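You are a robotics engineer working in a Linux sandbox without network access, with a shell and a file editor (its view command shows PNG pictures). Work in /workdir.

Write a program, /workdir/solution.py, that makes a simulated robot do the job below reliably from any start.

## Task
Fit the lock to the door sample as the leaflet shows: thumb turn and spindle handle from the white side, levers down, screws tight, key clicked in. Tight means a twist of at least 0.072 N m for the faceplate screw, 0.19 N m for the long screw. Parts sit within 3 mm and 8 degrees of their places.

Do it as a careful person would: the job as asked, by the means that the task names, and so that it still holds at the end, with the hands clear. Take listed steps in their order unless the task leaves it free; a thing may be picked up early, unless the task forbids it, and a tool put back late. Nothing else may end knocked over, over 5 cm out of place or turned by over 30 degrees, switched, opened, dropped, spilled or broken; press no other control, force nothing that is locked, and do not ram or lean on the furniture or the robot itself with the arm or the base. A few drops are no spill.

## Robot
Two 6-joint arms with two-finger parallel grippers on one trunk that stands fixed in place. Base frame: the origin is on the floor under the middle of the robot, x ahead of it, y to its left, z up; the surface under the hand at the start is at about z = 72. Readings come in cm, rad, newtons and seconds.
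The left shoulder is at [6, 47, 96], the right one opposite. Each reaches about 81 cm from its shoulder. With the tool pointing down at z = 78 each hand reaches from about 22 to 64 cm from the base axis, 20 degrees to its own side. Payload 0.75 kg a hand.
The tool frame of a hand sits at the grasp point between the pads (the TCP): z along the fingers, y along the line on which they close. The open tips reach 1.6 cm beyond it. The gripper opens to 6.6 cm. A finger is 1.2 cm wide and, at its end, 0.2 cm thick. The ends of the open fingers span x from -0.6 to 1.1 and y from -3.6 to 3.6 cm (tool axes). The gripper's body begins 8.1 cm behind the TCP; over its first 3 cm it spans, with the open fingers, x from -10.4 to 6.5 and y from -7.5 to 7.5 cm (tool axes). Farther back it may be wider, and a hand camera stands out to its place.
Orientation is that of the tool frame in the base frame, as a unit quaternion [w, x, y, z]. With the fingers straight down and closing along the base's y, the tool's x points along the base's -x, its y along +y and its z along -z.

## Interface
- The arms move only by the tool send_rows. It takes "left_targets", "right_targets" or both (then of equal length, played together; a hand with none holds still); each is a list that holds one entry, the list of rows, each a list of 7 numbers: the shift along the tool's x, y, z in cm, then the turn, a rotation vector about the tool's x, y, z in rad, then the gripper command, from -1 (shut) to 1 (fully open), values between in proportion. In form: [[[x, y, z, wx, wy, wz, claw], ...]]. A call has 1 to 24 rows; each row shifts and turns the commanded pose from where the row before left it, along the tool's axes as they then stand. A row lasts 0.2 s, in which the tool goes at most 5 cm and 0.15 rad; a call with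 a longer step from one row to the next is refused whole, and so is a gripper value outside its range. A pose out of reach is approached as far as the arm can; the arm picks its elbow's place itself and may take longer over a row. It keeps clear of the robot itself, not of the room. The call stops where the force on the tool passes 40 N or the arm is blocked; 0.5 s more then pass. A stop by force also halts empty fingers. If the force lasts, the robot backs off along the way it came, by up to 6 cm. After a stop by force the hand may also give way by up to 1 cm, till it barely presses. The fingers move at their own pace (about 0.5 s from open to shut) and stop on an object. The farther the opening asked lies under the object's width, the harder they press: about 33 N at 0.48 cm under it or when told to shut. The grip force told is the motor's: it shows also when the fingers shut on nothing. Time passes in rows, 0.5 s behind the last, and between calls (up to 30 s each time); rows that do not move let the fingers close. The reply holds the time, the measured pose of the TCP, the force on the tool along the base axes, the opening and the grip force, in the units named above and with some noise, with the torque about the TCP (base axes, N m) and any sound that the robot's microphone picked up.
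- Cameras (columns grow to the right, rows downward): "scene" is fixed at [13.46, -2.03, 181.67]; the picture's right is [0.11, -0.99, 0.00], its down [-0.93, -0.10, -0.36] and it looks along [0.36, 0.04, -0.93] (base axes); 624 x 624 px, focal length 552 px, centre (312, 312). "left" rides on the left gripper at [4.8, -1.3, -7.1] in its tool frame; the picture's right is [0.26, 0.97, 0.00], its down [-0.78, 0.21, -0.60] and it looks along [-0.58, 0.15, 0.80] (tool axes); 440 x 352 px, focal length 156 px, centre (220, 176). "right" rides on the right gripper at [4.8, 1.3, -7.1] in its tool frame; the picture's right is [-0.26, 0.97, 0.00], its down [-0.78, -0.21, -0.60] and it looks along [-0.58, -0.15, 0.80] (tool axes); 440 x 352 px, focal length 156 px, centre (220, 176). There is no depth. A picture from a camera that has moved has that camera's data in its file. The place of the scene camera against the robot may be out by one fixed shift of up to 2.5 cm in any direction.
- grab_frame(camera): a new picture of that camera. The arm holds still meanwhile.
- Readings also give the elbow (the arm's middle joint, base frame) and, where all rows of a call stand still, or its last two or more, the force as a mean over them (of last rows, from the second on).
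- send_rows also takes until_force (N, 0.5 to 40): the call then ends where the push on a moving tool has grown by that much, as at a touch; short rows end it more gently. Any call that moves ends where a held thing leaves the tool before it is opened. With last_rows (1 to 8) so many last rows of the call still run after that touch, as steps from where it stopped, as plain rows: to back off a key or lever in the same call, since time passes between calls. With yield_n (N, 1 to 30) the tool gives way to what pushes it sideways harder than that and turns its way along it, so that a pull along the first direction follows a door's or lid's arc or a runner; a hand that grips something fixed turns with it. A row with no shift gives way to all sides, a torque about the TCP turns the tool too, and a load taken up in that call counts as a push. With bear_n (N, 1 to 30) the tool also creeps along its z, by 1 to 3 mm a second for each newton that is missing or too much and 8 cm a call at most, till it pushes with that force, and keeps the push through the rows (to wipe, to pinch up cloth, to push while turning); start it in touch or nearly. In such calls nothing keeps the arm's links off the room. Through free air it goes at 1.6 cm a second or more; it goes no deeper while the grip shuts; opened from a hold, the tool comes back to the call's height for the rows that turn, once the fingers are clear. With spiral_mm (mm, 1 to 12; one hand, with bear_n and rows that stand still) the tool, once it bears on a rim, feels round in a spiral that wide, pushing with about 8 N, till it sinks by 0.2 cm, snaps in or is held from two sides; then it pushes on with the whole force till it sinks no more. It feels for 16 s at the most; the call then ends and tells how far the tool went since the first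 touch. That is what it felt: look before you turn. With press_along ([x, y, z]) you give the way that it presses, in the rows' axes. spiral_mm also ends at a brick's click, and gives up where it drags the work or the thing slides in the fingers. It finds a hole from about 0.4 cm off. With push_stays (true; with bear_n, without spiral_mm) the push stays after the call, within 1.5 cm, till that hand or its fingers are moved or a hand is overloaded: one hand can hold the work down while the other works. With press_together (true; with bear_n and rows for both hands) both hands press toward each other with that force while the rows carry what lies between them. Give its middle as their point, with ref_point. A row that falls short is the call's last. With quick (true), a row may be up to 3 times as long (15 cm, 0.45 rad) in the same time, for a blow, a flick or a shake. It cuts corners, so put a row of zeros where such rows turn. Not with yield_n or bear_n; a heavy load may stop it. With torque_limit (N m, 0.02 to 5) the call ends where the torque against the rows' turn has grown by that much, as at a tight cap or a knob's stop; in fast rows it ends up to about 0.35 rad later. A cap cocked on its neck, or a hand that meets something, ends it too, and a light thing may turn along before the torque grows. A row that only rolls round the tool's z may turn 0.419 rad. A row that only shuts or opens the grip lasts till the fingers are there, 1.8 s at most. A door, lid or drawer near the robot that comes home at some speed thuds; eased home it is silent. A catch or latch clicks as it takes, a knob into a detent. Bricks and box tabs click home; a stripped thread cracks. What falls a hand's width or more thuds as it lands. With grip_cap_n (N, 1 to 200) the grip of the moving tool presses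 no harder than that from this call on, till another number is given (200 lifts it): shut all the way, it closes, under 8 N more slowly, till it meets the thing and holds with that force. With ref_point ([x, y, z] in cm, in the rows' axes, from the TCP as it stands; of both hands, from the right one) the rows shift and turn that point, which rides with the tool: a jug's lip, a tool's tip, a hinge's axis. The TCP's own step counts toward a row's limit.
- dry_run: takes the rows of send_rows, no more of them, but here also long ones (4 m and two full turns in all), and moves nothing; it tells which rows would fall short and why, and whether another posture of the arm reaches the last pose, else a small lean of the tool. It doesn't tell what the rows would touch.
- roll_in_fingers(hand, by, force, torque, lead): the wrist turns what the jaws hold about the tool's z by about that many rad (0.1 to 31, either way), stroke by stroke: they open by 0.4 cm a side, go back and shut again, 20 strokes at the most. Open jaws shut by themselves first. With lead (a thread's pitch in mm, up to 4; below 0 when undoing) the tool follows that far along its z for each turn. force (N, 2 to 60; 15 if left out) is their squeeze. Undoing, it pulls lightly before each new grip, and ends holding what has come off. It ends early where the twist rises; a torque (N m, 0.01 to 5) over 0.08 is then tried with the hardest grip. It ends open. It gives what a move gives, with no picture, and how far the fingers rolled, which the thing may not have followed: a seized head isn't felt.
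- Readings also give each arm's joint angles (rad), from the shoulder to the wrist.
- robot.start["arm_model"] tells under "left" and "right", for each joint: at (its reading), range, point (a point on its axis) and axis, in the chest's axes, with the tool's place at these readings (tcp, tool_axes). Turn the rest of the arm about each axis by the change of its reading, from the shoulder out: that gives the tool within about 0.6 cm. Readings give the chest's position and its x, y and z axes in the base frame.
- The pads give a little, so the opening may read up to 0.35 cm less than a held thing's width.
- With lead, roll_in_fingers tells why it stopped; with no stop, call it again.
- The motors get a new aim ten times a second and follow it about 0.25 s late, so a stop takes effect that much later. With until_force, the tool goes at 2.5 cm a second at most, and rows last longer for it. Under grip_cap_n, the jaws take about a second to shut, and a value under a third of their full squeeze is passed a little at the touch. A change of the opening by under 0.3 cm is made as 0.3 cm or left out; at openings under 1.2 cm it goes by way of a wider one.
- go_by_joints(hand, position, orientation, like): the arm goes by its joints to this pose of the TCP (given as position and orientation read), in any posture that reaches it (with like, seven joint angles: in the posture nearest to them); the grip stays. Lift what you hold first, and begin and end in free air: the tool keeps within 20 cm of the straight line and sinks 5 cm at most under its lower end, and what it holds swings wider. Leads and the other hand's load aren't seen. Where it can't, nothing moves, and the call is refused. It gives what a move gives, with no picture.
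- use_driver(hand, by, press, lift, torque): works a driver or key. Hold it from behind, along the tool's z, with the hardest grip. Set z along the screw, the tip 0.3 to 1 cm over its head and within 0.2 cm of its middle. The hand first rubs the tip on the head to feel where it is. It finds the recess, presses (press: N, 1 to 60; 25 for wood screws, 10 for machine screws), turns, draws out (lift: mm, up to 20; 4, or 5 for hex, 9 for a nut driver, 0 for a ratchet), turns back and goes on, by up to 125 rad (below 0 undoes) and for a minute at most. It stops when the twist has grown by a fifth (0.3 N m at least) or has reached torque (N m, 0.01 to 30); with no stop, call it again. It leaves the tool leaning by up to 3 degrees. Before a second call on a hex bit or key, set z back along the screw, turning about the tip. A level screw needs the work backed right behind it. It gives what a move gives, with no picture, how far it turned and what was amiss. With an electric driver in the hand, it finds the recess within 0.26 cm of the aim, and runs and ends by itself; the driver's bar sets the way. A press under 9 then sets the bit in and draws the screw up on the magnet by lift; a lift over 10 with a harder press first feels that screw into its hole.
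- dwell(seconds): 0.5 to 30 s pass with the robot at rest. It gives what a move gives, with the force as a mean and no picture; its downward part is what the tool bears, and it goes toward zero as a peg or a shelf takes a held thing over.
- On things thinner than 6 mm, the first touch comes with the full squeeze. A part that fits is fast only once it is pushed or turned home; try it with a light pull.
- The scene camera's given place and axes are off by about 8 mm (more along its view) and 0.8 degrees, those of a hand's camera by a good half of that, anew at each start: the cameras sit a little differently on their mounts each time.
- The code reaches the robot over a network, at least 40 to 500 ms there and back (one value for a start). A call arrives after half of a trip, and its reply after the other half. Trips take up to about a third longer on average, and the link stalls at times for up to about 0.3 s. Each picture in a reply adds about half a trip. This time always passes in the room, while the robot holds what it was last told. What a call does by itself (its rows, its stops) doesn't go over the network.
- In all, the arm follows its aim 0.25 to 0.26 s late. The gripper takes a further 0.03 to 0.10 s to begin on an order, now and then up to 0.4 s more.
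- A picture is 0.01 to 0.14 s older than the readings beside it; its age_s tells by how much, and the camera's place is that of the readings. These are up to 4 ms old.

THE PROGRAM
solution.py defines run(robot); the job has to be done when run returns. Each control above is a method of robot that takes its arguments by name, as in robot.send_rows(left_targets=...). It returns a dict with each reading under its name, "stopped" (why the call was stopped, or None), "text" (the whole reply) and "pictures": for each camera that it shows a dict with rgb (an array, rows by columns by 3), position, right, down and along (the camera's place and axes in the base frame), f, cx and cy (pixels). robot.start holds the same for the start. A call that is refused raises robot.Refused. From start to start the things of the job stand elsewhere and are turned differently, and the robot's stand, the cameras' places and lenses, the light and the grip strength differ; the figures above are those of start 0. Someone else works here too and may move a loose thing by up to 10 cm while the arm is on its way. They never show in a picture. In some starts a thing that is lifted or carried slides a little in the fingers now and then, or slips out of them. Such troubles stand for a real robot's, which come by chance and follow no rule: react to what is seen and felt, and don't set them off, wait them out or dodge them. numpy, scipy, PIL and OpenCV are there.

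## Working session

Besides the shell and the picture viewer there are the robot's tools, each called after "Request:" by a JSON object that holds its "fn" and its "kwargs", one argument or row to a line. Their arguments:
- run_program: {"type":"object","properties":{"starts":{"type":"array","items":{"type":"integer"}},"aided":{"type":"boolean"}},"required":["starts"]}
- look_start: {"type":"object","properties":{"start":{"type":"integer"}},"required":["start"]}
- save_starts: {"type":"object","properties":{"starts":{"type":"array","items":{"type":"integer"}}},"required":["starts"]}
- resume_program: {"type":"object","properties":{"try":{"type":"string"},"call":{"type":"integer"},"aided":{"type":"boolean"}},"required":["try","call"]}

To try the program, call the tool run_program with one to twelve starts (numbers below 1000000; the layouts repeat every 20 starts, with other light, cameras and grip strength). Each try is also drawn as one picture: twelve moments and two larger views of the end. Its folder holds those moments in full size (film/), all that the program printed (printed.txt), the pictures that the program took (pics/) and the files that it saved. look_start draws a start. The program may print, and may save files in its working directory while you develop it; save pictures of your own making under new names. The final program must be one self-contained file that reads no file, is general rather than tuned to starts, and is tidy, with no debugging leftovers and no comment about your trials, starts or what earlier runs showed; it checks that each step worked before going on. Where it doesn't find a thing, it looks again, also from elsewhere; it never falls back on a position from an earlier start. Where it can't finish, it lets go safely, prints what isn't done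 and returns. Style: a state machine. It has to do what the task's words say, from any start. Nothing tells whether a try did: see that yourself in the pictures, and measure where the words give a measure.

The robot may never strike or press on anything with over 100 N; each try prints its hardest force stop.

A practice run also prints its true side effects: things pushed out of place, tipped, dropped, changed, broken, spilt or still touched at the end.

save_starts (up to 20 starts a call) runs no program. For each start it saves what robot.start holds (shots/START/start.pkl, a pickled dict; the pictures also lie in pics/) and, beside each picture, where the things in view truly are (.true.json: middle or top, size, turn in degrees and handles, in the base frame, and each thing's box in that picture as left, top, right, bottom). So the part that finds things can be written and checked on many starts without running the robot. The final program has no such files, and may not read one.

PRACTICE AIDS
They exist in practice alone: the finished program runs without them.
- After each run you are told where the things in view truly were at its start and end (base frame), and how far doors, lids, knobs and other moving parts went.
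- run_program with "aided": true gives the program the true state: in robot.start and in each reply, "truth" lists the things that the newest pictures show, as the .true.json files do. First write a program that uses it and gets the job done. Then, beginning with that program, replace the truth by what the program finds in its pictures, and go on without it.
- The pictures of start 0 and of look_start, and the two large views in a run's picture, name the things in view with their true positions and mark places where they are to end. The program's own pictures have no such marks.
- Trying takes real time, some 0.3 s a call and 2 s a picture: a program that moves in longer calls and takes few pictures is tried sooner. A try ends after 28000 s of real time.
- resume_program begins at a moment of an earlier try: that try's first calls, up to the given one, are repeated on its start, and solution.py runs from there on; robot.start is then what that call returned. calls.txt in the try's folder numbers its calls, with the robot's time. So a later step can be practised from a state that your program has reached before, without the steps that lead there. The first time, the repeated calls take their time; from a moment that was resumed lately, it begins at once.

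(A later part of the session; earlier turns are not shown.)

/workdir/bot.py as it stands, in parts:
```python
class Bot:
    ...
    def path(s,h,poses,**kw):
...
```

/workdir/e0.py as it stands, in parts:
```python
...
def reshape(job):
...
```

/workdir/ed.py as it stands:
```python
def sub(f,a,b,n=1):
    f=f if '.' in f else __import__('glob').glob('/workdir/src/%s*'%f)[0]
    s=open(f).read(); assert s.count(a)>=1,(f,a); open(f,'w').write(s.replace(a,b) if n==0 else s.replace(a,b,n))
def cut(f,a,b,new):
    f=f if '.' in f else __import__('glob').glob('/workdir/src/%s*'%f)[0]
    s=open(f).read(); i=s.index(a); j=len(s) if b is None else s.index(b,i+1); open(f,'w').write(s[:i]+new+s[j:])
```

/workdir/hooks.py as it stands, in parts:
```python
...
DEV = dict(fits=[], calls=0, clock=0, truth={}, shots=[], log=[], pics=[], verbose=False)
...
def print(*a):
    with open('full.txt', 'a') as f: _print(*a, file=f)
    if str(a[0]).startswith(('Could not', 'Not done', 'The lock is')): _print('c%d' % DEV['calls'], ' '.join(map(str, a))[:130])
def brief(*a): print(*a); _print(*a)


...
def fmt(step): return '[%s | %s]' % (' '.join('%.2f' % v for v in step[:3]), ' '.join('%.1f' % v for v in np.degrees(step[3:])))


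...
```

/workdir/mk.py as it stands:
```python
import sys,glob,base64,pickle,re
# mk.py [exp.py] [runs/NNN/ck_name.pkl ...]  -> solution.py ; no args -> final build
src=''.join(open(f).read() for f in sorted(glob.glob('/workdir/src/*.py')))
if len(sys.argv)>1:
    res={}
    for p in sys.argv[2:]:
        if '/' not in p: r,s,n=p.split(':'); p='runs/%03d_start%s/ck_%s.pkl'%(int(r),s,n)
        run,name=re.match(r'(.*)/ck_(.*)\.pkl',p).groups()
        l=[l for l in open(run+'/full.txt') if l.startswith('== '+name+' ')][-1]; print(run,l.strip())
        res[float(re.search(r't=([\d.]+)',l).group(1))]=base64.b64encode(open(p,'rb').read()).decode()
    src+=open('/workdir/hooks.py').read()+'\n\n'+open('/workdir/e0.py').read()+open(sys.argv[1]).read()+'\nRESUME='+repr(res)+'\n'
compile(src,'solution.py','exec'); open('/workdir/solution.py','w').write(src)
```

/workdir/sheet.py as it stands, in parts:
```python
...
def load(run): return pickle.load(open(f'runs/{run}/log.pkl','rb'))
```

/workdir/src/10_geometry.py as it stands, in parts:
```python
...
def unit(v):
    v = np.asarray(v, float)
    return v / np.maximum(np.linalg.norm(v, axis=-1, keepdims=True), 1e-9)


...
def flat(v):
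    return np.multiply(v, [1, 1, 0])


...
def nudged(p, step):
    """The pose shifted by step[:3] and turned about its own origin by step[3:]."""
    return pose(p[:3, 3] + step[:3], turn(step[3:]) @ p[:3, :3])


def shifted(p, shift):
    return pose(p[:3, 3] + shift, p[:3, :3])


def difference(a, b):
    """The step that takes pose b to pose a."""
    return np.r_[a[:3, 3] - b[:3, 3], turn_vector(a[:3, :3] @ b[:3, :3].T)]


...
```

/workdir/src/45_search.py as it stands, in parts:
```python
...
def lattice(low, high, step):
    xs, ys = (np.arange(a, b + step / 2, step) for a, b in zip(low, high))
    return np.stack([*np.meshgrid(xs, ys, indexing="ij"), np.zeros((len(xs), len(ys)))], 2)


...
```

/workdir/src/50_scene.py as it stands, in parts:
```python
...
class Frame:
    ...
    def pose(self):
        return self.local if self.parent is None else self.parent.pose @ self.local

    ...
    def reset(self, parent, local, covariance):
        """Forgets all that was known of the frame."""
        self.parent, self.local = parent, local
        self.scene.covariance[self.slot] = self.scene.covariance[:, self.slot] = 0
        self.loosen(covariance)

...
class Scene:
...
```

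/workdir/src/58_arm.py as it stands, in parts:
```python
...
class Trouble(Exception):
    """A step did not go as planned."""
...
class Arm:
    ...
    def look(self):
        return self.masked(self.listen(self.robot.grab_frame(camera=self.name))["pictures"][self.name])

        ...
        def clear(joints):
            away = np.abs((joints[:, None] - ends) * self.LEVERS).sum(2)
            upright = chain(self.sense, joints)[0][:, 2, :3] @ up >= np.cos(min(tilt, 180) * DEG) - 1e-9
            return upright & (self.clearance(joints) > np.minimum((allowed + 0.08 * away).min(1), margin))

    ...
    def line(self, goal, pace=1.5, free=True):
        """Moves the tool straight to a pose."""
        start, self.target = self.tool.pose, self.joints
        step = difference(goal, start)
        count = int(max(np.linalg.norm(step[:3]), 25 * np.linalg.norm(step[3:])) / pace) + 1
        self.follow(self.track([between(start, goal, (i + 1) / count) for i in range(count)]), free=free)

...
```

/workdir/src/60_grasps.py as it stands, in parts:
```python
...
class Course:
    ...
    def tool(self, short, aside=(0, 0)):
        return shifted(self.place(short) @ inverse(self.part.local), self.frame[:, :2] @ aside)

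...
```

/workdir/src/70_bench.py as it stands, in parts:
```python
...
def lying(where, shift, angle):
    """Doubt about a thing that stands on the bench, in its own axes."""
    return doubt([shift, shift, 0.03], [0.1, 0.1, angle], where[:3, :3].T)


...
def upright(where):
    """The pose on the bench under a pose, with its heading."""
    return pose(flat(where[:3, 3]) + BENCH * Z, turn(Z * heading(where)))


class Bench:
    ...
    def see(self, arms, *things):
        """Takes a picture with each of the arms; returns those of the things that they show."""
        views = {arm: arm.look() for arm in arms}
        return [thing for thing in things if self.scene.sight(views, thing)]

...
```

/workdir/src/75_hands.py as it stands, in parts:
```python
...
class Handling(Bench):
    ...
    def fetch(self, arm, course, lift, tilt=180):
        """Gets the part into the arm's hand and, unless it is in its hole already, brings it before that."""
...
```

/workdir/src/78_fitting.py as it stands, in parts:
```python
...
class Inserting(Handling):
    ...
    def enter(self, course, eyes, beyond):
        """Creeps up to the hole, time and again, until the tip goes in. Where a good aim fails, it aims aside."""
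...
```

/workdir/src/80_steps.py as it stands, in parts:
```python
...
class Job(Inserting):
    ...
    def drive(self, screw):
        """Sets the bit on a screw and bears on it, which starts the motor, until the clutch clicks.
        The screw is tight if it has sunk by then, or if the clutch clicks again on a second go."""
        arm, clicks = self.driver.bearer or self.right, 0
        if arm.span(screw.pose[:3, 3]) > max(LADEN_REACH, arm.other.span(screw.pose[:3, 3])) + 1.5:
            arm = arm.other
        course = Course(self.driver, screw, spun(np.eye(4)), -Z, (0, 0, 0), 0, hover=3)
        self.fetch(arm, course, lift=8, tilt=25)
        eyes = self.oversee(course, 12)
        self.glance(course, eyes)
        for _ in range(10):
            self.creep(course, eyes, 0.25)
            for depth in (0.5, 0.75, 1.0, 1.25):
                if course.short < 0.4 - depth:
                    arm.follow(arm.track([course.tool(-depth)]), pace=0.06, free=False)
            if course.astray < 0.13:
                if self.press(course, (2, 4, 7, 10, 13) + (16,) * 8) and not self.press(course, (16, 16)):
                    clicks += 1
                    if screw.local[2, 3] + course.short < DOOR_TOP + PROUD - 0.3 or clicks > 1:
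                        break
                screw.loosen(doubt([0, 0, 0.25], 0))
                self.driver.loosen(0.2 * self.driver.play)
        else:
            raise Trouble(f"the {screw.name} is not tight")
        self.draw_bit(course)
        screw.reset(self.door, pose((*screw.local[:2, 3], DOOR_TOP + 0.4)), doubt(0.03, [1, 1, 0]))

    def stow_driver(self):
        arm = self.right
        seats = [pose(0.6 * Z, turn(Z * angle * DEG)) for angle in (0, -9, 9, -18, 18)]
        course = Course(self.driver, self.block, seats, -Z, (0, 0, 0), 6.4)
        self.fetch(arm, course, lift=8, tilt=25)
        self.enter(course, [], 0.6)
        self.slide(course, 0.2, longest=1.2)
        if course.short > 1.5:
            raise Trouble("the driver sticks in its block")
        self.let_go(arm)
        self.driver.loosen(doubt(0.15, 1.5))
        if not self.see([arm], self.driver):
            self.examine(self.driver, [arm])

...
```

Request:
{"fn": "run_program", "kwargs": {
  "starts": [140,208,228,207,261,214,236]
}}

```text
start 140: the program ran to its end; ended at 1473 s after 818 calls; force stops 0; side effects: none; picture: runs/099_start140/film.png
truly, at the start (base frame, cm): mortise lock middle [51.9, 18.2, 77.5], turned -72.0 degrees; lock cylinder middle [58.0, 41.4, 74.5], turned -154.0 degrees; spindle handle middle [43.4, 37.2, 72.9], turned 12.0 degrees; socket handle middle [35.9, -19.5, 72.9], turned 26.0 degrees; door key middle [68.4, -18.6, 74.4], turned -98.0 degrees; door sample middle [52.0, 0.0, 81.2], turned -90.0 degrees; lock holder middle [51.9, 18.2, 74.0], turned -72.0 degrees
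truly, at the end (base frame, cm): mortise lock middle [50.2, 0.1, 87.7], turned -90.0 degrees; lock cylinder middle [46.2, 1.7, 85.4], turned -92.0 degrees; spindle handle middle [53.7, 2.0, 80.5], turned -96.0 degrees; socket handle middle [53.6, -5.7, 80.5], turned 5.0 degrees; door key middle [46.6, -3.3, 85.5], turned -164.0 degrees; faceplate screw middle [40.1, 0.1, 89.7], turned -133.0 degrees; faceplate screw middle [60.3, 0.1, 89.7], turned -40.0 degrees; long screw middle [45.0, 0.1, 88.0], turned -105.0 degrees; screw stand middle [49.0, -37.5, 74.2], turned -57.0 degrees; electric cross screwdriver middle [68.5, -35.7, 87.9], turned -59.0 degrees; way bar (green end pushed in: it drives in; red: o middle [68.1, -35.8, 82.8], slid to 0.5 (shut -0.5, open 0.5); cylinder rest middle [58.5, 40.4, 73.0], turned -87.0 degrees; lock holder middle [51.8, 18.3, 74.0], turned -72.0 degrees
truly, parts that move: way bar (green end pushed in: it drives in; red: o slides from -5 (shut) to 5 (open) mm: 5 at the start, 5 to 5 on the way, 5 at the end; electric cross screwdriver shaft turns from 0 (shut) to 360 (open) degrees: -0 at the start, -6861.2 to -0 on the way, -6861.1 at the end
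c494 Could not put the spindle handle in from the white side: stopped in row 8 (left hand): the held thing left the tool; the commanded
c818 The lock is fitted.

start 208: the program ran to its end; ended at 1622 s after 775 calls; force stops 0; side effects: none; picture: runs/099_start208/film.png
truly, at the start (base frame, cm): mortise lock middle [60.7, 16.6, 77.5], turned -74.0 degrees; lock cylinder middle [67.3, 31.0, 74.5], turned -149.0 degrees; spindle handle middle [46.4, 33.2, 72.9], turned -20.0 degrees; socket handle middle [49.7, -28.2, 72.9], turned 20.0 degrees; door key middle [55.2, -18.8, 74.4], turned -80.0 degrees; faceplate screw middle [54.6, -37.5, 76.8], turned -103.0 degrees; faceplate screw middle [53.7, -41.4, 76.8], turned -103.0 degrees; long screw middle [52.8, -45.3, 75.4], turned -103.0 degrees; key rest middle [55.3, -18.9, 73.0], turned -80.0 degrees; door sample middle [57.0, -5.0, 81.2], turned -90.0 degrees; screw stand middle [53.7, -41.4, 74.2], turned -103.0 degrees; electric cross screwdriver middle [70.2, -37.1, 87.9], turned -90.0 degrees; way bar (green end pushed in: it drives in; red: o middle [69.7, -37.1, 82.8], slid to 0.5 (shut -0.5, open 0.5); electric cross screwdriver shaft middle [70.3, -37.1, 77.5], turned to -0.0 degrees (shut 0.0, open 360.0)
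truly, at the end (base frame, cm): mortise lock middle [55.2, -4.7, 87.7], turned -90.0 degrees; lock cylinder middle [51.2, -3.0, 85.4], turned -92.0 degrees; spindle handle middle [58.7, -2.8, 80.5], turned 46.0 degrees; socket handle middle [58.7, -10.5, 80.5], turned 2.0 degrees; door key middle [51.6, -7.9, 85.5], turned -88.0 degrees; faceplate screw middle [45.1, -4.6, 89.7], turned 168.0 degrees; faceplate screw middle [65.3, -4.8, 89.7], turned -132.0 degrees; long screw middle [50.0, -4.7, 88.0], turned -90.0 degrees; screw stand middle [53.7, -41.5, 74.2], turned -103.0 degrees; electric cross screwdriver middle [69.8, -37.0, 87.9], turned -108.0 degrees; way bar (green end pushed in: it drives in; red: o middle [69.5, -36.9, 82.8], slid to 0.5 (shut -0.5, open 0.5)
truly, parts that move: way bar (green end pushed in: it drives in; red: o slides from -5 (shut) to 5 (open) mm: 5 at the start, 5 to 5 on the way, 5 at the end; electric cross screwdriver shaft turns from 0 (shut) to 360 (open) degrees: -0 at the start, -6845.2 to -0 on the way, -6845.2 at the end
c186 Could not put the lock into its mortise: the lock sticks in its mortise
c775 The lock is fitted.

start 228: the program ran to its end; ended at 1340 s after 714 calls; force stops 0; side effects: none; picture: runs/099_start228/film.png
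truly, at the start (base frame, cm): mortise lock middle [60.7, 16.6, 77.5], turned -74.0 degrees; lock cylinder middle [67.3, 31.0, 74.5], turned -149.0 degrees; spindle handle middle [46.4, 33.2, 72.9], turned -20.0 degrees; socket handle middle [49.7, -28.2, 72.9], turned 20.0 degrees; door key middle [55.2, -18.8, 74.4], turned -80.0 degrees; faceplate screw middle [54.6, -37.5, 76.8], turned -103.0 degrees; faceplate screw middle [53.7, -41.4, 76.8], turned -103.0 degrees; long screw middle [52.8, -45.3, 75.4], turned -103.0 degrees; door sample middle [57.0, -5.0, 81.2], turned -90.0 degrees; key rest middle [55.3, -18.9, 73.0], turned -80.0 degrees; lock holder middle [60.7, 16.6, 74.0], turned -74.0 degrees; screw stand middle [53.7, -41.4, 74.2], turned -103.0 degrees; electric cross screwdriver middle [70.2, -37.1, 87.9], turned -90.0 degrees; way bar (green end pushed in: it drives in; red: o middle [69.7, -37.1, 82.8], slid to 0.5 (shut -0.5, open 0.5)
truly, at the end (base frame, cm): mortise lock middle [55.1, -4.7, 87.7], turned -91.0 degrees; lock cylinder middle [51.2, -3.0, 85.4], turned -93.0 degrees; spindle handle middle [58.6, -2.8, 80.5], turned -85.0 degrees; socket handle middle [58.6, -10.5, 80.5], turned -176.0 degrees; door key middle [51.6, -7.9, 85.5], turned -174.0 degrees; faceplate screw middle [45.0, -4.6, 89.7], turned 144.0 degrees; faceplate screw middle [65.2, -4.8, 89.7], turned -132.0 degrees; long screw middle [49.9, -4.6, 88.0], turned -110.0 degrees; screw stand middle [53.7, -41.5, 74.2], turned -102.0 degrees; electric cross screwdriver middle [70.1, -37.3, 87.9], turned -108.0 degrees; way bar (green end pushed in: it drives in; red: o middle [69.7, -37.1, 82.8], slid to 0.5 (shut -0.5, open 0.5)
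truly, parts that move: way bar (green end pushed in: it drives in; red: o slides from -5 (shut) to 5 (open) mm: 5 at the start, 5 to 5 on the way, 5 at the end; electric cross screwdriver shaft turns from 0 (shut) to 360 (open) degrees: -0 at the start, -6897.2 to -0 on the way, -6897.2 at the end
c714 The lock is fitted.

start 207: the program ran to its end; ended at 1244 s after 704 calls; force stops 0; side effects: none; picture: runs/099_start207/film.png
truly, at the start (base frame, cm): mortise lock middle [54.2, 16.2, 77.5], turned -78.0 degrees; lock cylinder middle [57.5, 32.1, 74.5], turned -174.0 degrees; spindle handle middle [44.7, 33.9, 72.9], turned -8.0 degrees; socket handle middle [40.8, -21.8, 72.9], turned 27.0 degrees; door key middle [62.3, -28.9, 74.4], turned -91.0 degrees; faceplate screw middle [44.7, -31.1, 76.8], turned -94.0 degrees; faceplate screw middle [44.4, -35.0, 76.8], turned -94.0 degrees; long screw middle [44.1, -39.0, 75.4], turned -94.0 degrees; screw stand middle [44.4, -35.0, 74.2], turned -94.0 degrees; door sample middle [57.0, -5.0, 81.2], turned -90.0 degrees; lock holder middle [54.2, 16.2, 74.0], turned -78.0 degrees; electric cross screwdriver middle [71.2, -36.1, 87.9], turned -81.0 degrees; key rest middle [62.3, -29.1, 73.0], turned -91.0 degrees; way bar (green end pushed in: it drives in; red: o middle [70.7, -36.2, 82.8], slid to 0.5 (shut -0.5, open 0.5); cylinder rest middle [57.6, 31.0, 73.0], turned -107.0 degrees
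truly, at the end (base frame, cm): mortise lock middle [55.1, -5.3, 87.7], turned -91.0 degrees; lock cylinder middle [51.1, -3.6, 85.4], turned -93.0 degrees; spindle handle middle [58.7, -3.4, 80.5], turned -90.0 degrees; socket handle middle [58.4, -11.1, 80.6], turned -97.0 degrees; door key middle [51.6, -8.6, 85.5], turned -62.0 degrees; faceplate screw middle [45.0, -5.2, 89.7], turned 180.0 degrees; faceplate screw middle [65.2, -5.4, 89.7], turned 149.0 degrees; long screw middle [49.9, -5.2, 88.0], turned 171.0 degrees; screw stand middle [44.5, -35.1, 74.2], turned -93.0 degrees; electric cross screwdriver middle [71.2, -35.9, 87.9], turned -100.0 degrees; cylinder rest middle [57.6, 31.0, 73.0], turned -107.0 degrees; way bar (green end pushed in: it drives in; red: o middle [70.7, -35.9, 82.8], slid to 0.5 (shut -0.5, open 0.5)
truly, parts that move: way bar (green end pushed in: it drives in; red: o slides from -5 (shut) to 5 (open) mm: 5 at the start, 5 to 5 on the way, 5 at the end; electric cross screwdriver shaft turns from 0 (shut) to 360 (open) degrees: -0 at the start, -6854.1 to -0 on the way, -6854.1 at the end
c704 The lock is fitted.

start 261: the program ran to its end; ended at 1398 s after 753 calls; force stops 0; side effects: none; picture: runs/099_start261/film.png
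truly, at the start (base frame, cm): mortise lock middle [51.2, 12.8, 77.5], turned -69.0 degrees; lock cylinder middle [49.5, 31.5, 74.5], turned -153.0 degrees; spindle handle middle [37.1, 30.6, 72.9], turned -2.0 degrees; socket handle middle [35.1, -19.9, 72.9], turned 4.0 degrees; door key middle [50.5, -25.0, 74.4], turned -93.0 degrees; faceplate screw middle [47.1, -31.7, 76.8], turned -81.0 degrees; faceplate screw middle [47.7, -35.7, 76.8], turned -81.0 degrees; long screw middle [48.3, -39.7, 75.4], turned -81.0 degrees; lock holder middle [51.2, 12.8, 74.0], turned -69.0 degrees; door sample middle [52.0, -5.0, 81.2], turned -90.0 degrees; cylinder rest middle [50.0, 30.6, 73.0], turned -86.0 degrees
truly, at the end (base frame, cm): mortise lock middle [50.9, -5.2, 87.7], turned -89.0 degrees; lock cylinder middle [46.9, -3.7, 85.4], turned -91.0 degrees; spindle handle middle [54.3, -3.2, 80.5], turned -91.0 degrees; socket handle middle [54.6, -10.9, 80.6], turned -93.0 degrees; door key middle [47.5, -8.5, 85.5], turned -151.0 degrees; faceplate screw middle [40.8, -5.5, 89.7], turned -155.0 degrees; faceplate screw middle [61.0, -4.9, 89.7], turned -152.0 degrees; long screw middle [45.7, -5.4, 88.0], turned 171.0 degrees; electric cross screwdriver middle [59.6, -37.1, 87.9], turned -58.0 degrees; way bar (green end pushed in: it drives in; red: o middle [59.3, -37.4, 82.8], slid to 0.5 (shut -0.5, open 0.5); screw stand middle [48.0, -36.1, 74.2], turned -83.0 degrees; electric cross screwdriver shaft middle [59.9, -37.0, 77.5], turned to -6886.9 degrees (shut 0.0, open 360.0); cylinder rest middle [49.9, 30.6, 73.0], turned -86.0 degrees; tool block middle [59.9, -37.0, 75.5], turned -76.0 degrees; key rest middle [50.5, -25.3, 73.0], turned -93.0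 degrees
truly, parts that move: way bar (green end pushed in: it drives in; red: o slides from -5 (shut) to 5 (open) mm: 5 at the start, 5 to 5 on the way, 5 at the end; electric cross screwdriver shaft turns from 0 (shut) to 360 (open) degrees: -0 at the start, -6886.9 to -0 on the way, -6886.9 at the end
c753 The lock is fitted.

start 214: the program ran to its end; ended at 1599 s after 829 calls; force stops 0; side effects: none; picture: runs/099_start214/film.png
truly, at the start (base frame, cm): mortise lock middle [55.6, 22.2, 77.5], turned -115.0 degrees; lock cylinder middle [61.2, 42.2, 74.5], turned -165.0 degrees; spindle handle middle [46.6, 36.2, 72.9], turned 0.0 degrees; socket handle middle [48.8, -11.3, 72.9], turned -32.0 degrees; door key middle [66.3, -13.1, 74.4], turned -54.0 degrees; faceplate screw middle [39.8, -28.0, 76.8], turned -63.0 degrees; faceplate screw middle [41.6, -31.6, 76.8], turned -63.0 degrees; long screw middle [43.4, -35.2, 75.4], turned -63.0 degrees; electric cross screwdriver middle [57.0, -30.8, 87.9], turned -126.0 degrees; screw stand middle [41.6, -31.6, 74.2], turned -63.0 degrees; door sample middle [57.0, 5.0, 81.2], turned -90.0 degrees; way bar (green end pushed in: it drives in; red: o middle [56.6, -30.6, 82.8], slid to 0.5 (shut -0.5, open 0.5); tool block middle [57.1, -30.9, 75.5], turned -126.0 degrees; key rest middle [66.4, -13.2, 73.0], turned -54.0 degrees
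truly, at the end (base frame, cm): mortise lock middle [54.9, 5.5, 87.7], turned -89.0 degrees; lock cylinder middle [51.0, 7.0, 85.4], turned -91.0 degrees; spindle handle middle [58.5, 7.4, 80.5], turned -90.0 degrees; socket handle middle [58.5, -0.3, 80.6], turned -100.0 degrees; door key middle [51.5, 2.2, 85.5], turned -154.0 degrees; faceplate screw middle [44.9, 5.3, 89.7], turned -111.0 degrees; faceplate screw middle [65.1, 5.6, 89.7], turned -105.0 degrees; long screw middle [49.7, 5.4, 88.0], turned -2.0 degrees; electric cross screwdriver middle [57.0, -31.0, 87.9], turned -109.0 degrees; way bar (green end pushed in: it drives in; red: o middle [56.6, -30.8, 82.8], slid to 0.5 (shut -0.5, open 0.5); screw stand middle [41.6, -31.6, 74.2], turned -63.0 degrees; tool block middle [57.1, -30.8, 75.5], turned -126.0 degrees; lock holder middle [55.6, 22.2, 74.0], turned -115.0 degrees; cylinder rest middle [61.5, 41.2, 73.0], turned -98.0 degrees
truly, parts that move: way bar (green end pushed in: it drives in; red: o slides from -5 (shut) to 5 (open) mm: 5 at the start, 5 to 5 on the way, 5 at the end; electric cross screwdriver shaft turns from 0 (shut) to 360 (open) degrees: -0 at the start, -6857.9 to -0 on the way, -6857.9 at the end
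c211 Could not set the far faceplate screw: the far screw is not where it was
c610 Could not snap the socket handle on: the socket handle is not where it was
c829 The lock is fitted.

start 236: the program ran to its end; ended at 1811 s after 940 calls; force stops 0; side effects: none; picture: runs/099_start236/film.png
truly, at the start (base frame, cm): mortise lock middle [53.9, 23.6, 77.5], turned -98.0 degrees; lock cylinder middle [70.4, 36.3, 74.5], turned -141.0 degrees; spindle handle middle [52.6, 41.7, 72.9], turned 29.0 degrees; socket handle middle [50.1, -8.9, 72.9], turned 9.0 degrees; door key middle [60.5, -19.6, 74.4], turned -74.0 degrees; faceplate screw middle [44.1, -23.1, 76.8], turned -54.0 degrees; faceplate screw middle [46.5, -26.3, 76.8], turned -54.0 degrees; long screw middle [48.8, -29.5, 75.4], turned -54.0 degrees; screw stand middle [46.5, -26.3, 74.2], turned -54.0 degrees; lock holder middle [53.9, 23.6, 74.0], turned -98.0 degrees; door sample middle [62.0, 5.0, 81.2], turned -90.0 degrees; electric cross screwdriver middle [61.8, -34.7, 87.9], turned -59.0 degrees; key rest middle [60.6, -19.7, 73.0], turned -74.0 degrees; way bar (green end pushed in: it drives in; red: o middle [61.4, -34.9, 82.8], slid to 0.5 (shut -0.5, open 0.5)
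truly, at the end (base frame, cm): mortise lock middle [59.9, 5.6, 87.7], turned -91.0 degrees; lock cylinder middle [55.9, 7.3, 85.4], turned -93.0 degrees; spindle handle middle [63.4, 7.5, 80.5], turned -98.0 degrees; socket handle middle [63.3, -0.2, 80.5], turned -10.0 degrees; door key middle [56.3, 2.5, 85.5], turned -169.0 degrees; faceplate screw middle [49.7, 5.8, 89.7], turned -11.0 degrees; faceplate screw middle [69.9, 5.5, 89.7], turned -172.0 degrees; long screw middle [54.7, 5.7, 88.0], turned -7.0 degrees; electric cross screwdriver middle [61.8, -34.6, 87.9], turned -41.0 degrees; screw stand middle [46.5, -26.3, 74.2], turned -53.0 degrees; lock holder middle [53.9, 23.5, 74.0], turned -98.0 degrees; tool block middle [62.0, -34.4, 75.5], turned -59.0 degrees
truly, parts that move: way bar (green end pushed in: it drives in; red: o slides from -5 (shut) to 5 (open) mm: 5 at the start, 5 to 5 on the way, 5 at the end; electric cross screwdriver shaft turns from 0 (shut) to 360 (open) degrees: -0 at the start, -6952.7 to -0 on the way, -6952.7 at the end
c497 Could not set the long screw: the long screw does not go in
c940 The lock is fitted.
```

```bash
cd /workdir && cp -r src old/src_099 && for s in 140 208 228 207 261 214 236; do echo "--- $s"; grep -h 'pop\|thud\|crack\|TROUBLE\|BLIND' runs/099_start$s/full.txt | cut -c1-150; grep -c UNSEEN runs/099_start$s/full.txt; tail -1 runs/099_start$s/full.txt; done; grep -B7 -A8 'TROUBLE c494' runs/099_start140/full.txt | cut -c1-220; grep -B22 -A14 'TROUBLE c497' runs/099_start236/full.txt | cut -c1-160;  grep -B9 -A8 'TROUBLE c186' runs/099_start208/full.txt | cut -c1-400
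```

```text
--- 140
 TROUBLE c494 stopped in row 8 (left hand): the held thing left the tool; the commanded pose is now the measured one < send follow travel hand_over fe
3
cpu 122 rss 415
--- 208
 TROUBLE c186 the lock sticks in its mortise < fit_lock
7
cpu 119 rss 399
--- 228
2
cpu 88 rss 394
--- 207
  [612] heard: pop
2
cpu 82 rss 395
--- 261
 TROUBLE c689 the left arm finds no place to look from < vantage watch oversee fit_level fit_key
 BLIND
1
cpu 91 rss 410
--- 214
 TROUBLE c211 the far screw is not where it was < clasp take pick fetch set_screw
 TROUBLE c610 the socket handle is not where it was < clasp take pick fetch fit_level fit_socket
  [708] heard: pop
3
cpu 114 rss 414
--- 236
 TROUBLE c497 the long screw does not go in < set_screw
  [818] heard: pop
1
cpu 137 rss 412
  fit195 c458 r driver 0.78/83 [-0.27 -0.21 -0.22 | -2.1 3.3 0.3] chi 2.2 SHIFT(0.39)
 enter [-0.16 -0.06 -0.11] [-0.12 -0.1   0.48] 30/7u
 slide 5.48@0(-1,-0) 5.01@0(1,-1) 4.47@0(1,-0) 3.98@0(-0,-0) 3.60@0(-0,-0) 3.04@1(-1,0) 2.35@0(-0,-0) 1.37@0(-1,0) 0.23@0(1,-0) 0.09@0(0,-0)
== ROOM_FOR_SPINDLE  call 477  t=894.0  cpu 84
== SPINDLE  call 477  t=894.0  cpu 84
 took l spindle handle w1.80 -132/90u q[0.1 0.5 2.1 0.  0.5 0.3]
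  [493] stopped in row 8 (left hand): the held thing left the tool; the commanded pose is now the measured one
 TROUBLE c494 stopped in row 8 (left hand): the held thing left the tool; the commanded pose is now the measured one < send follow travel hand_over fetch fit_level fit_spindle
Could not put the spindle handle in from the white side: stopped in row 8 (left hand): the held thing left the tool; the commanded pose is now the measured one
  fit212 c526 r door sample 0.00/0 [0.00 0.00 0.00 | 0.0 0.0 0.0] chi 0.0 UNSEEN
 noted spindle handle [43.2 29.8 73. ] 18
 took l spindle handle w1.80 147/89u q[0.3 0.6 1.9 0.  0.7 0.6]
 took r spindle handle w1.59 90/52u q[0.6 0.6 1.2 0.7 1.  0.6]
 took l spindle handle w1.68 -99/19u q[0.7 0.8 1.  1.3 1.  1.5]
 enter [-0.1   0.04 -0.33] [-0.04 -0.1   0.71] -90/35u
 slide 6.44@0(-1,1) 5.93@0(0,0) 5.25@0(1,-0) 4.54@0(1,0) 3.82@0(1,-0) 3.25@0(1,0) 2.70@0(0,1) 2.05@0(1,1) 1.42@0(0,-0) 0.86@0(0,0) 0.33@0(0,-0)
 haul left 0.07
  fit210 c442 rl long screw 0.76/274 [0.01 -0.49 0.26 | 0.1 0.1 1.4] chi 2.3 SHIFT(0.68)
 enter [ 0.13  0.03 -0.4 ] [0.02 0.08 0.25] 100/30d
 haul left 4.42
 haul left 0.11
  fit216 c452 rl long screw 0.72/300 [0.01 -0.36 0.30 | -3.3 0.3 1.0] chi 1.9 SHIFT(0.64)
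  fit222 c455 rl long screw 0.74/283 [0.01 -0.38 0.30 | -3.0 0.2 1.1] chi 1.9 SHIFT(0.63)
 enter [ 0.06 -0.01 -0.26] [-0.04 -0.01  0.17] 100/30d
  fit228 c462 rl long screw 0.74/289 [0.01 -0.39 0.23 | -3.1 0.3 1.1] chi 1.8 SHIFT(0.64)
 enter [ 0.01 -0.04 -0.5 ] [-0.06 -0.02  0.33] 100/30d
 haul left 4.39
 haul left 0.12
  fit234 c472 rl long screw 0.72/301 [0.01 -0.39 0.36 | -3.5 0.3 1.0] chi 2.0 SHIFT(0.65)
  fit240 c475 rl long screw 0.77/286 [0.02 -0.41 0.36 | -3.6 0.2 1.1] chi 2.1 SHIFT(0.63)
 enter [-0.04  0.02 -0.04] [0.03 0.08 0.36] 100/30d
 haul left 4.32
 haul left -0.15
  fit246 c485 rl long screw 0.74/304 [0.03 -0.42 0.40 | -4.9 0.3 0.9] chi 2.2 SHIFT(0.64)
  fit252 c488 rl long screw 0.74/288 [0.02 -0.41 0.39 | -5.1 0.1 1.0] chi 2.2 SHIFT(0.63)
 enter [ 0.12  0.08 -0.26] [0.08 0.1  0.38] 100/30d
 haul left 4.28
 haul left -0.02
 TROUBLE c497 the long screw does not go in < set_screw
Could not set the long screw: the long screw does not go in
 regain True
  fit259 c514 rl lock 0.72/484 [-0.25 0.13 -0.08 | 0.1 0.0 0.0] chi 5.0
  fit261 c514 rl long screw 0.78/296 [-0.22 -0.62 0.36 | 0.1 0.2 4.5] chi 5.8
 enter [-0.04 -0.02 -0.32] [-0.03  0.01  0.37] 76/23d
 haul left 0.10
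== DRIVE_LONG  call 532  t=1024.4  cpu 97
 took r driver w4.14 49/9u q[-0.1  0.8  1.8  2.   1.1  0.5]
 enter [-0.01 -0.   -0.07] [ 0.03 -0.05  0.14] 99/10u
 enter [ 0.03 -0.05  0.14] [ 0.03 -0.04  0.18] 99/10u
  [563] heard: click
 press -0.22@2(0,-0) -0.31@4(0,-0) -0.43@7(0,-1) -0.61@10(0,-0) -0.74@13(0,-0)
 press -0.74@16(0,-0) -0.77@16(0,-0)
 draw_bit -0.51@0(-1,-0) 0.54@0(-2,-3)
== LOCK  call 124  t=280.4  cpu 28
 took l lock w3.56 -75/39u q[0.3 0.9 1.3 1.1 0.8 1.4]
 enter [-0.02 -0.08  0.05] [ 0.1  -0.07  0.51] -91/39u
 stirred 0.14999999999999997 -> [ 0.07 -0.19 -4.55]
 stirred 0.16 -> [ 0.18 -0.31 -3.66]
 stirred 0.17 -> [ 0.23 -0.26 -3.58]
 stirred 0.22 -> [ 0.23 -0.28 -3.51]
 stirred 0.27 -> [ 0.22 -0.27 -3.48]
 slide 6.05@1(1,-1) 5.63@0(1,-0) 5.35@0(1,-0) 5.19@1(1,-0) 5.14@2(0,-0) 5.02@3(-1,-1) 4.91@3(-1,-1) 4.71@3(-1,-1) 4.67@3(-1,-1) 4.69@3(-0,-0) 4.44@3(-0,-1) 4.43@2(0,-1) 4.30@4(1,-1) 4.27@3(1,-1) 4.16@4(1,-1) 4.04@4(1,-2) 3.93@5(1,-1) 3.92@5(1,-2) 3.65@5(2,-3) 3.64@5(2,-3) 3.54@5(2,-3) 3.54@5(3,-3) 3.49@5(3,-3) 3.49@5(3,-3)
 TROUBLE c186 the lock sticks in its mortise < fit_lock
Could not put the lock into its mortise: the lock sticks in its mortise
 haul left 7.11
 regain True
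 slide 2.10@0(-1,-2) 0.11@0(-1,-1)
 stirred 0.15 -> [-0.01  0.04  0.02]
 lock at [-0.03 0.05 0.08 | -0.4 -0.0 0.1]
== SET_NEAR  call 216  t=497.1  cpu 46
 took r near screw w0.79 -12/30d q[ 0.4  0.6  2.1  0.9 -0.8 -0.3]
```

View /workdir/runs/099_start208/film.png

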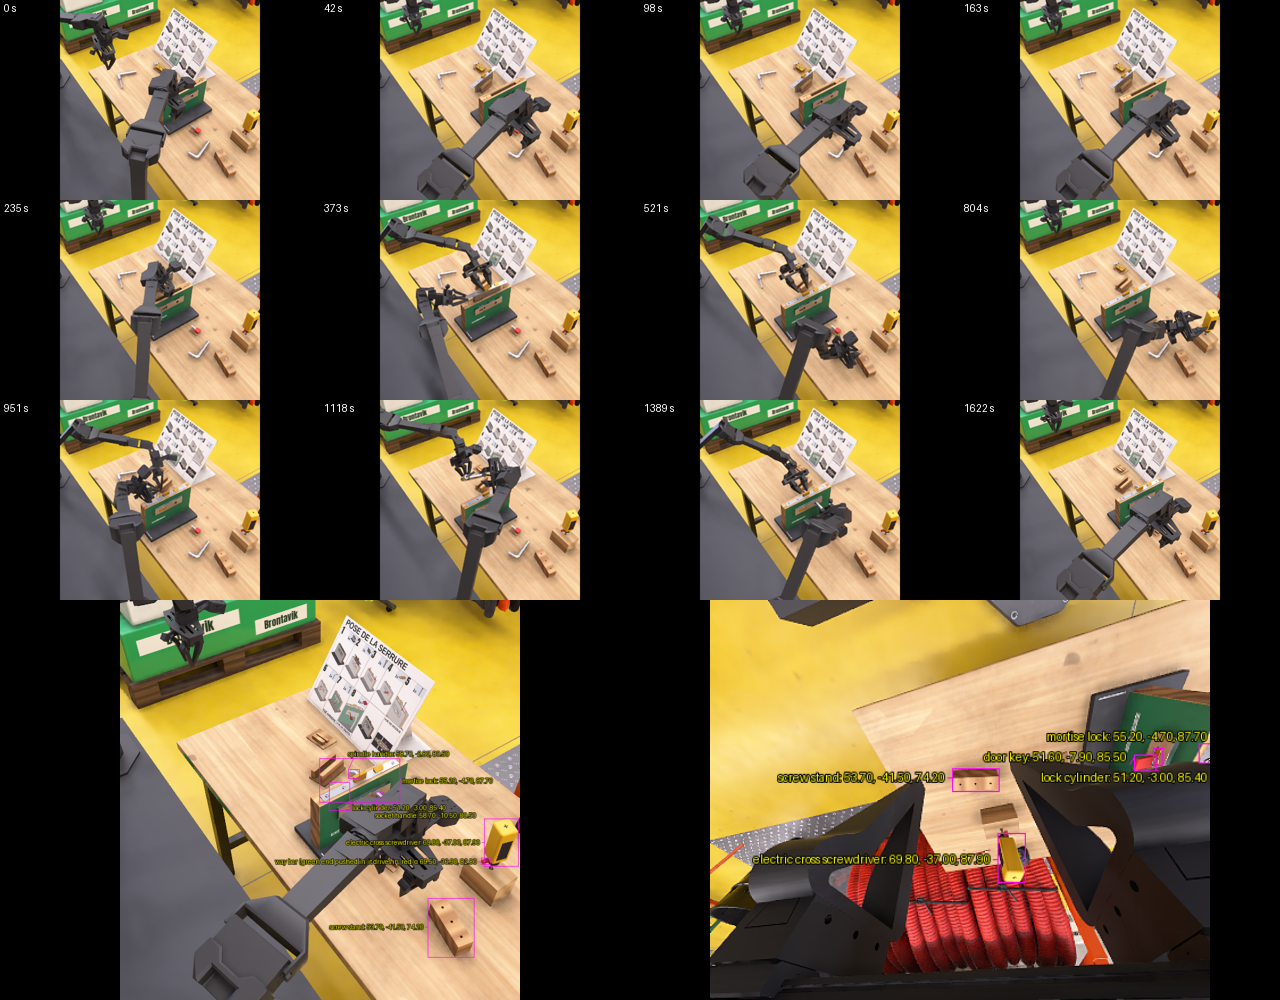

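```bash
cd /workdir && for s in 207 214 236; do echo "--- $s"; grep -h 'heard: pop' -B6 -A3 runs/099_start$s/full.txt | cut -c1-150; n=$(grep -o '\[[0-9]*\] heard: pop' runs/099_start$s/full.txt | tr -dc 0-9); sed -n "$((n-6)),$((n+3))p" runs/099_start$s/calls.txt | tr '\n' ';'; echo; done; grep -h 'heard' runs/09*/full.txt | sed 's/.*heard/heard/' | sort | uniq -c
```

```text
--- 207
 press 0.23@2(1,1) 0.23@4(0,1) 0.19@6(-0,-0) 0.16@8(0,0) 0.11@10(0,0)
  [607] heard: snap
 squeezed [-0.01  0.07  0.  ]
  fit260 c610 r spindle handle 0.00/0 [0.00 0.00 0.00 | 0.0 0.0 0.0] chi 0.0 UNSEEN
  fit261 c610 r socket handle 0.77/63 [0.03 -0.12 0.02 | 0.3 -0.2 -0.8] chi 0.6 SHIFT(0.68)
 seat [ 0.03  0.12 -0.09] []
  [612] heard: pop
  [613] heard: snap
 final [-0.    0.01 -0.11]
== KEY  call 618  t=1088.0  cpu 77
606 1075.5 s send_rows;607 1077.2 s send_rows;608 1078.5 s send_rows;609 1079.5 s go_by_joints;610 1079.7 s grab_frame;611 1080.9 s send_rows;612 1082.1 s send_rows;613 1084.0 s send_rows;614 1084.9 s go_by_joints;615 1086.2 s send_rows;
--- 214
 slide 0.61@0(-1,-0) 0.24@0(1,0)
  [703] heard: snap
 press 0.24@2(1,0) 0.23@4(1,1) 0.22@6(0,1) 0.13@8(0,0)
 squeezed [ 0.03  0.04 -0.13]
  fit280 c706 r spindle handle 0.00/0 [0.00 0.00 0.00 | 0.0 0.0 0.0] chi 0.0 UNSEEN
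 seat [ 0.03  0.1  -0.1 ] []
  [708] heard: pop
  [709] heard: snap
 final [-0.05  0.   -0.13]
== KEY  call 714  t=1392.0  cpu 105
702 1379.3 s send_rows;703 1380.7 s send_rows;704 1382.2 s send_rows;705 1383.2 s go_by_joints;706 1383.4 s grab_frame;707 1384.8 s send_rows;708 1385.9 s send_rows;709 1387.6 s send_rows;710 1388.7 s go_by_joints;711 1390.0 s send_rows;
--- 236
 press 0.24@2(0,2) 0.25@4(0,1) 0.25@6(-0,1) 0.25@8(-0,1) 0.23@9(0,1)
  [814] heard: snap
 squeezed [ 0.04  0.18 -0.04]
  fit373 c817 r spindle handle 0.00/0 [0.00 0.00 0.00 | 0.0 0.0 0.0] chi 0.0 UNSEEN
  fit374 c817 r socket handle 0.79/71 [0.00 -0.18 0.05 | -0.1 -0.5 -0.5] chi 0.7 SHIFT(0.63)
 seat [ 0.09  0.09 -0.2 ] []
  [818] heard: pop
  [819] heard: snap
 final [ 0.02  0.02 -0.18]
== KEY  call 825  t=1581.1  cpu 126
812 1565.8 s send_rows;813 1567.0 s send_rows;814 1568.8 s send_rows;815 1570.3 s send_rows;816 1571.4 s go_by_joints;817 1571.6 s grab_frame;818 1573.0 s send_rows;819 1574.3 s send_rows;820 1576.3 s send_rows;821 1577.3 s go_by_joints;
     78 heard: click
      8 heard: pop
     59 heard: snap
```

```bash
cd /workdir && cat > /tmp/e.py <<'E'
import sys; sys.path.insert(0,'/workdir')
from ed import *
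sub('80','''    def stow_driver(self):
''','''    def find_block(self, arm):
        """The hand that bears the driver searches for the block all round its place, from ever further off."""
        block, views = self.block, {}
        was = block.pose
        for _ in range(3):
            arm.line(shifted(arm.tool.pose, 3 * Z - 3 * unit(flat(arm.tool.pose[:3, 2]))))
            views[arm], options = arm.look(), []
            for shift in lattice((-9, -9), (9, 9), 3).reshape(-1, 3):
                block.reset(None, shifted(was, shift), lying(was, 1.5, 8))
                fit = self.scene.fit(views, block)[0]
                options.append((fit.support * fit.extent / (fit.extent + 5), upright(fit.poses[0])))
            support, where = max(options, key=lambda option: option[0])
            block.reset(None, where if support > 0.55 else was, lying(was, 0.5, 3))
            if support > 0.55:
                return
        raise Trouble("the tool block is nowhere to be seen")

    def stow_driver(self):
''')
sub('80','''        self.fetch(arm, course, lift=8, tilt=25)
        self.enter(course, [], 0.6)
''','''        self.fetch(arm, course, lift=8, tilt=25)
        if not course.engaged and not any(self.see([arm], self.block) for _ in range(2)):
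            self.find_block(arm)
            self.fetch(arm, course, lift=8, tilt=25)
        self.enter(course, [], 0.6)
''')
E
python3 /tmp/e.py; cat > e4.py <<'E'
def develop(job):
    DEV['stop'] = 'CYLINDER'; DEV['fitlog'] = True
    r = np.random.default_rng(DEV['calls']); a = r.uniform(0, 6.28); true = job.block.pose
    a = np.pi + r.uniform(-1.4, 1.4) if true[0, 3] > 64 else a
    job.block.local = nudged(job.block.local, np.r_[7 * np.cos(a), 7 * np.sin(a), 0, 0, 0, r.uniform(-.25, .25)])
    brief('faked', fmt(difference(job.block.pose, true)))
    fit = Scene.fit; L = []
    def f(self, views, thing, *a):
        x = fit(self, views, thing, *a)
        if thing is job.block:
            L.append((round(x[0].support, 2), round(x[0].extent), fmt(difference(x[0].poses[0], true))))
        return x
    Scene.fit = f; fb = Job.find_block
    def g(self, arm):
        brief('before', L); L.clear()
        try: return fb(self, arm)
        finally:
            for k in range(0, len(L), 49):
                M = sorted(L[k:k + 49], key=lambda e: -e[0] * e[1] / (e[1] + 5)); print(*M, sep='\n'); brief(M[0], M[4], M[10])
    Job.find_block = g
E
python3 mk.py e4.py 99:228:STOW 99:261:STOW 99:140:STOW 99:236:STOW; python3 - <<'E'
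import pickle,glob,numpy as np
for f in sorted(glob.glob('/workdir/runs/099*/fits.pkl')):
    print(f[-12:-9],[round(float(e['support']),2) for e in pickle.load(open(f,'rb')) if e['name']=='tool block'])
E
```

```text
runs/099_start228 == STOW  call 290  t=570.5  cpu 41
runs/099_start261 == STOW  call 312  t=610.8  cpu 45
runs/099_start140 == STOW  call 306  t=596.4  cpu 59
runs/099_start236 == STOW  call 281  t=567.4  cpu 44
140 [0.59, 0.63, 0.65, 0.64]
207 [0.82, 0.83, 0.84, 0.82]
208 [0.5, 0.51, 0.56, 0.53]
214 [0.74, 0.74, 0.7, 0.77]
228 [0.82, 0.82, 0.82, 0.8, 0.77]
236 [0.84, 0.83, 0.8, 0.81]
261 [0.72, 0.72, 0.75, 0.73, 0.72]
```

Request:
{"fn": "resume_program", "kwargs": {
  "try": "099_start228",
  "call": 290
}}

```text
start 228: the program ran to its end; ended at 584 s after 6 calls; force stops 0; side effects: wj lock tools power is still touched; picture: runs/100_start228/film.png
truly, at the start (base frame, cm): mortise lock middle [60.7, 16.6, 77.5], turned -74.0 degrees; lock cylinder middle [67.3, 31.0, 74.5], turned -149.0 degrees; spindle handle middle [46.4, 33.2, 72.9], turned -20.0 degrees; socket handle middle [49.7, -28.2, 72.9], turned 20.0 degrees; door key middle [55.2, -18.8, 74.4], turned -80.0 degrees; faceplate screw middle [54.6, -37.5, 76.8], turned -103.0 degrees; faceplate screw middle [53.7, -41.4, 76.8], turned -103.0 degrees; long screw middle [52.8, -45.3, 75.4], turned -103.0 degrees; door sample middle [57.0, -5.0, 81.2], turned -90.0 degrees; key rest middle [55.3, -18.9, 73.0], turned -80.0 degrees; lock holder middle [60.7, 16.6, 74.0], turned -74.0 degrees; screw stand middle [53.7, -41.4, 74.2], turned -103.0 degrees; electric cross screwdriver middle [70.2, -37.1, 87.9], turned -90.0 degrees; way bar (green end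 pushed in: it drives in; red: o middle [69.7, -37.1, 82.8], slid to 0.5 (shut -0.5, open 0.5)
truly, at the end (base frame, cm): mortise lock middle [47.5, -4.0, 87.7], turned -91.0 degrees; lock cylinder middle [67.3, 31.0, 74.5], turned -149.0 degrees; spindle handle middle [46.4, 33.2, 72.9], turned -20.0 degrees; socket handle middle [49.7, -28.2, 72.9], turned 20.0 degrees; long screw middle [52.8, -45.3, 75.4], turned -103.0 degrees; electric cross screwdriver middle [62.6, -30.9, 99.5], turned -103.0 degrees; way bar (green end pushed in: it drives in; red: o middle [62.2, -30.8, 94.4], slid to 0.5 (shut -0.5, open 0.5); electric cross screwdriver shaft middle [62.8, -31.0, 89.1], turned to -4630.0 degrees (shut 0.0, open 360.0); tool block middle [70.2, -37.2, 75.5], turned -90.0 degrees; screw stand middle [53.7, -41.4, 74.2], turned -103.0 degrees; key rest middle [55.3, -18.9, 73.0], turned -80.0 degrees; door sample middle [47.5, -4.0, 81.2], turned -91.0 degrees; tape measure middle [92.0, -32.0, 75.3], turned -70.0 degrees
truly, parts that move: way bar (green end pushed in: it drives in; red: o slides from -5 (shut) to 5 (open) mm: 5 at the start, 5 to 5 on the way, 5 at the end; electric cross screwdriver shaft turns from 0 (shut) to 360 (open) degrees: -0 at the start, -4630 to -0 on the way, -4630 at the end
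faked [-4.66 5.22 0.00 | 0.0 0.0 -4.5]
before [(np.float64(0.19), 46, '[-4.98 5.03 -0.04 | -0.1 0.3 -4.6]'), (np.float64(0.2), 46, '[-4.99 5.01 -0.04 | -0.1 0.3 -4.6]')]
CRASH stow_driver TypeError: print() got an unexpected keyword argument 'sep'
```

Request:
{"fn": "resume_program", "kwargs": {
  "try": "099_start261",
  "call": 312
}}

```text
start 261: the program ran to its end; ended at 637 s after 9 calls; force stops 0; side effects: wj lock tools power is still touched; picture: runs/101_start261/film.png
truly, at the start (base frame, cm): mortise lock middle [51.2, 12.8, 77.5], turned -69.0 degrees; lock cylinder middle [49.5, 31.5, 74.5], turned -153.0 degrees; spindle handle middle [37.1, 30.6, 72.9], turned -2.0 degrees; socket handle middle [35.1, -19.9, 72.9], turned 4.0 degrees; door key middle [50.5, -25.0, 74.4], turned -93.0 degrees; faceplate screw middle [47.1, -31.7, 76.8], turned -81.0 degrees; faceplate screw middle [47.7, -35.7, 76.8], turned -81.0 degrees; long screw middle [48.3, -39.7, 75.4], turned -81.0 degrees; lock holder middle [51.2, 12.8, 74.0], turned -69.0 degrees; door sample middle [52.0, -5.0, 81.2], turned -90.0 degrees; cylinder rest middle [50.0, 30.6, 73.0], turned -86.0 degrees
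truly, at the end (base frame, cm): mortise lock middle [38.0, -5.0, 87.7], turned -90.0 degrees; lock cylinder middle [49.5, 31.5, 74.5], turned -153.0 degrees; spindle handle middle [37.1, 30.6, 72.9], turned -2.0 degrees; socket handle middle [35.1, -19.9, 72.9], turned 4.0 degrees; door key middle [50.5, -25.0, 74.4], turned -93.0 degrees; faceplate screw middle [27.8, -5.1, 89.7], turned -157.0 degrees; long screw middle [48.3, -39.7, 75.4], turned -81.0 degrees; electric cross screwdriver middle [51.7, -36.3, 99.6], turned -61.0 degrees; way bar (green end pushed in: it drives in; red: o middle [51.2, -36.7, 94.6], slid to 0.5 (shut -0.5, open 0.5); electric cross screwdriver shaft middle [51.6, -36.5, 89.2], turned to -4684.0 degrees (shut 0.0, open 360.0); screw stand middle [47.7, -35.7, 74.2], turned -81.0 degrees; tool block middle [59.7, -37.1, 75.5], turned -76.0 degrees; key rest middle [50.5, -25.2, 73.0], turned -93.0 degrees; door sample middle [37.9, -5.0, 81.2], turned -89.0 degrees; cylinder rest middle [50.0, 30.6, 73.0], turned -86.0 degrees; tape measure middle [87.0, -32.0, 75.3], turned -70.0 degrees
truly, parts that move: way bar (green end pushed in: it drives in; red: o slides from -5 (shut) to 5 (open) mm: 5 at the start, 5 to 5 on the way, 5 at the end; electric cross screwdriver shaft turns from 0 (shut) to 360 (open) degrees: -0 at the start, -4684 to -0 on the way, -4684 at the end
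faked [-6.67 -2.12 0.00 | -0.0 -0.0 -4.0]
before [(np.float64(0.09), 48, '[-6.70 -2.16 -0.00 | -0.0 0.0 -3.6]'), (np.float64(0.09), 48, '[-6.71 -2.15 -0.00 | -0.0 0.0 -3.7]')]
CRASH stow_driver TypeError: print() got an unexpected keyword argument 'sep'
```

Request:
{"fn": "resume_program", "kwargs": {
  "try": "099_start236",
  "call": 281
}}

```text
start 236: the program ran to its end; ended at 637 s after 29 calls; force stops 0; side effects: wj lock tools power is still touched; picture: runs/102_start236/film.png
truly, at the start (base frame, cm): mortise lock middle [53.9, 23.6, 77.5], turned -98.0 degrees; lock cylinder middle [70.4, 36.3, 74.5], turned -141.0 degrees; spindle handle middle [52.6, 41.7, 72.9], turned 29.0 degrees; socket handle middle [50.1, -8.9, 72.9], turned 9.0 degrees; door key middle [60.5, -19.6, 74.4], turned -74.0 degrees; faceplate screw middle [44.1, -23.1, 76.8], turned -54.0 degrees; faceplate screw middle [46.5, -26.3, 76.8], turned -54.0 degrees; long screw middle [48.8, -29.5, 75.4], turned -54.0 degrees; screw stand middle [46.5, -26.3, 74.2], turned -54.0 degrees; lock holder middle [53.9, 23.6, 74.0], turned -98.0 degrees; door sample middle [62.0, 5.0, 81.2], turned -90.0 degrees; electric cross screwdriver middle [61.8, -34.7, 87.9], turned -59.0 degrees; key rest middle [60.6, -19.7, 73.0], turned -74.0 degrees; way bar (green end pushed in: it drives in; red: o middle [61.4, -34.9, 82.8], slid to 0.5 (shut -0.5, open 0.5)
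truly, at the end (base frame, cm): mortise lock middle [48.9, 5.0, 87.7], turned -90.0 degrees; lock cylinder middle [70.4, 36.3, 74.5], turned -141.0 degrees; spindle handle middle [52.6, 41.7, 72.9], turned 29.0 degrees; socket handle middle [50.1, -8.9, 72.9], turned 9.0 degrees; door key middle [60.5, -19.6, 74.4], turned -74.0 degrees; faceplate screw middle [38.7, 5.0, 89.7], turned -12.0 degrees; faceplate screw middle [58.9, 4.9, 89.7], turned -172.0 degrees; long screw middle [48.8, -29.5, 75.4], turned -53.0 degrees; electric cross screwdriver middle [50.7, -40.0, 105.9], turned -30.0 degrees; way bar (green end pushed in: it drives in; red: o middle [50.5, -40.3, 100.8], slid to 0.5 (shut -0.5, open 0.5); electric cross screwdriver shaft middle [50.8, -39.6, 95.5], turned to -4698.9 degrees (shut 0.0, open 360.0); tool block middle [61.7, -34.6, 75.5], turned -59.0 degrees; screw stand middle [46.5, -26.3, 74.2], turned -53.0 degrees; key rest middle [60.6, -19.7, 73.0], turned -74.0 degrees; lock holder middle [53.9, 23.5, 74.0], turned -98.0 degrees
truly, parts that move: way bar (green end pushed in: it drives in; red: o slides from -5 (shut) to 5 (open) mm: 5 at the start, 5 to 5 on the way, 5 at the end; electric cross screwdriver shaft turns from 0 (shut) to 360 (open) degrees: -0 at the start, -4698.9 to -0 on the way, -4698.9 at the end
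faked [-6.57 2.41 0.00 | 0.0 -0.0 11.7]
before [(np.float64(0.09), 39, '[-6.44 2.42 0.01 | -0.0 -0.1 11.6]'), (np.float64(0.09), 39, '[-6.44 2.41 0.01 | -0.0 -0.1 11.6]')]
CRASH stow_driver TypeError: print() got an unexpected keyword argument 'sep'
```

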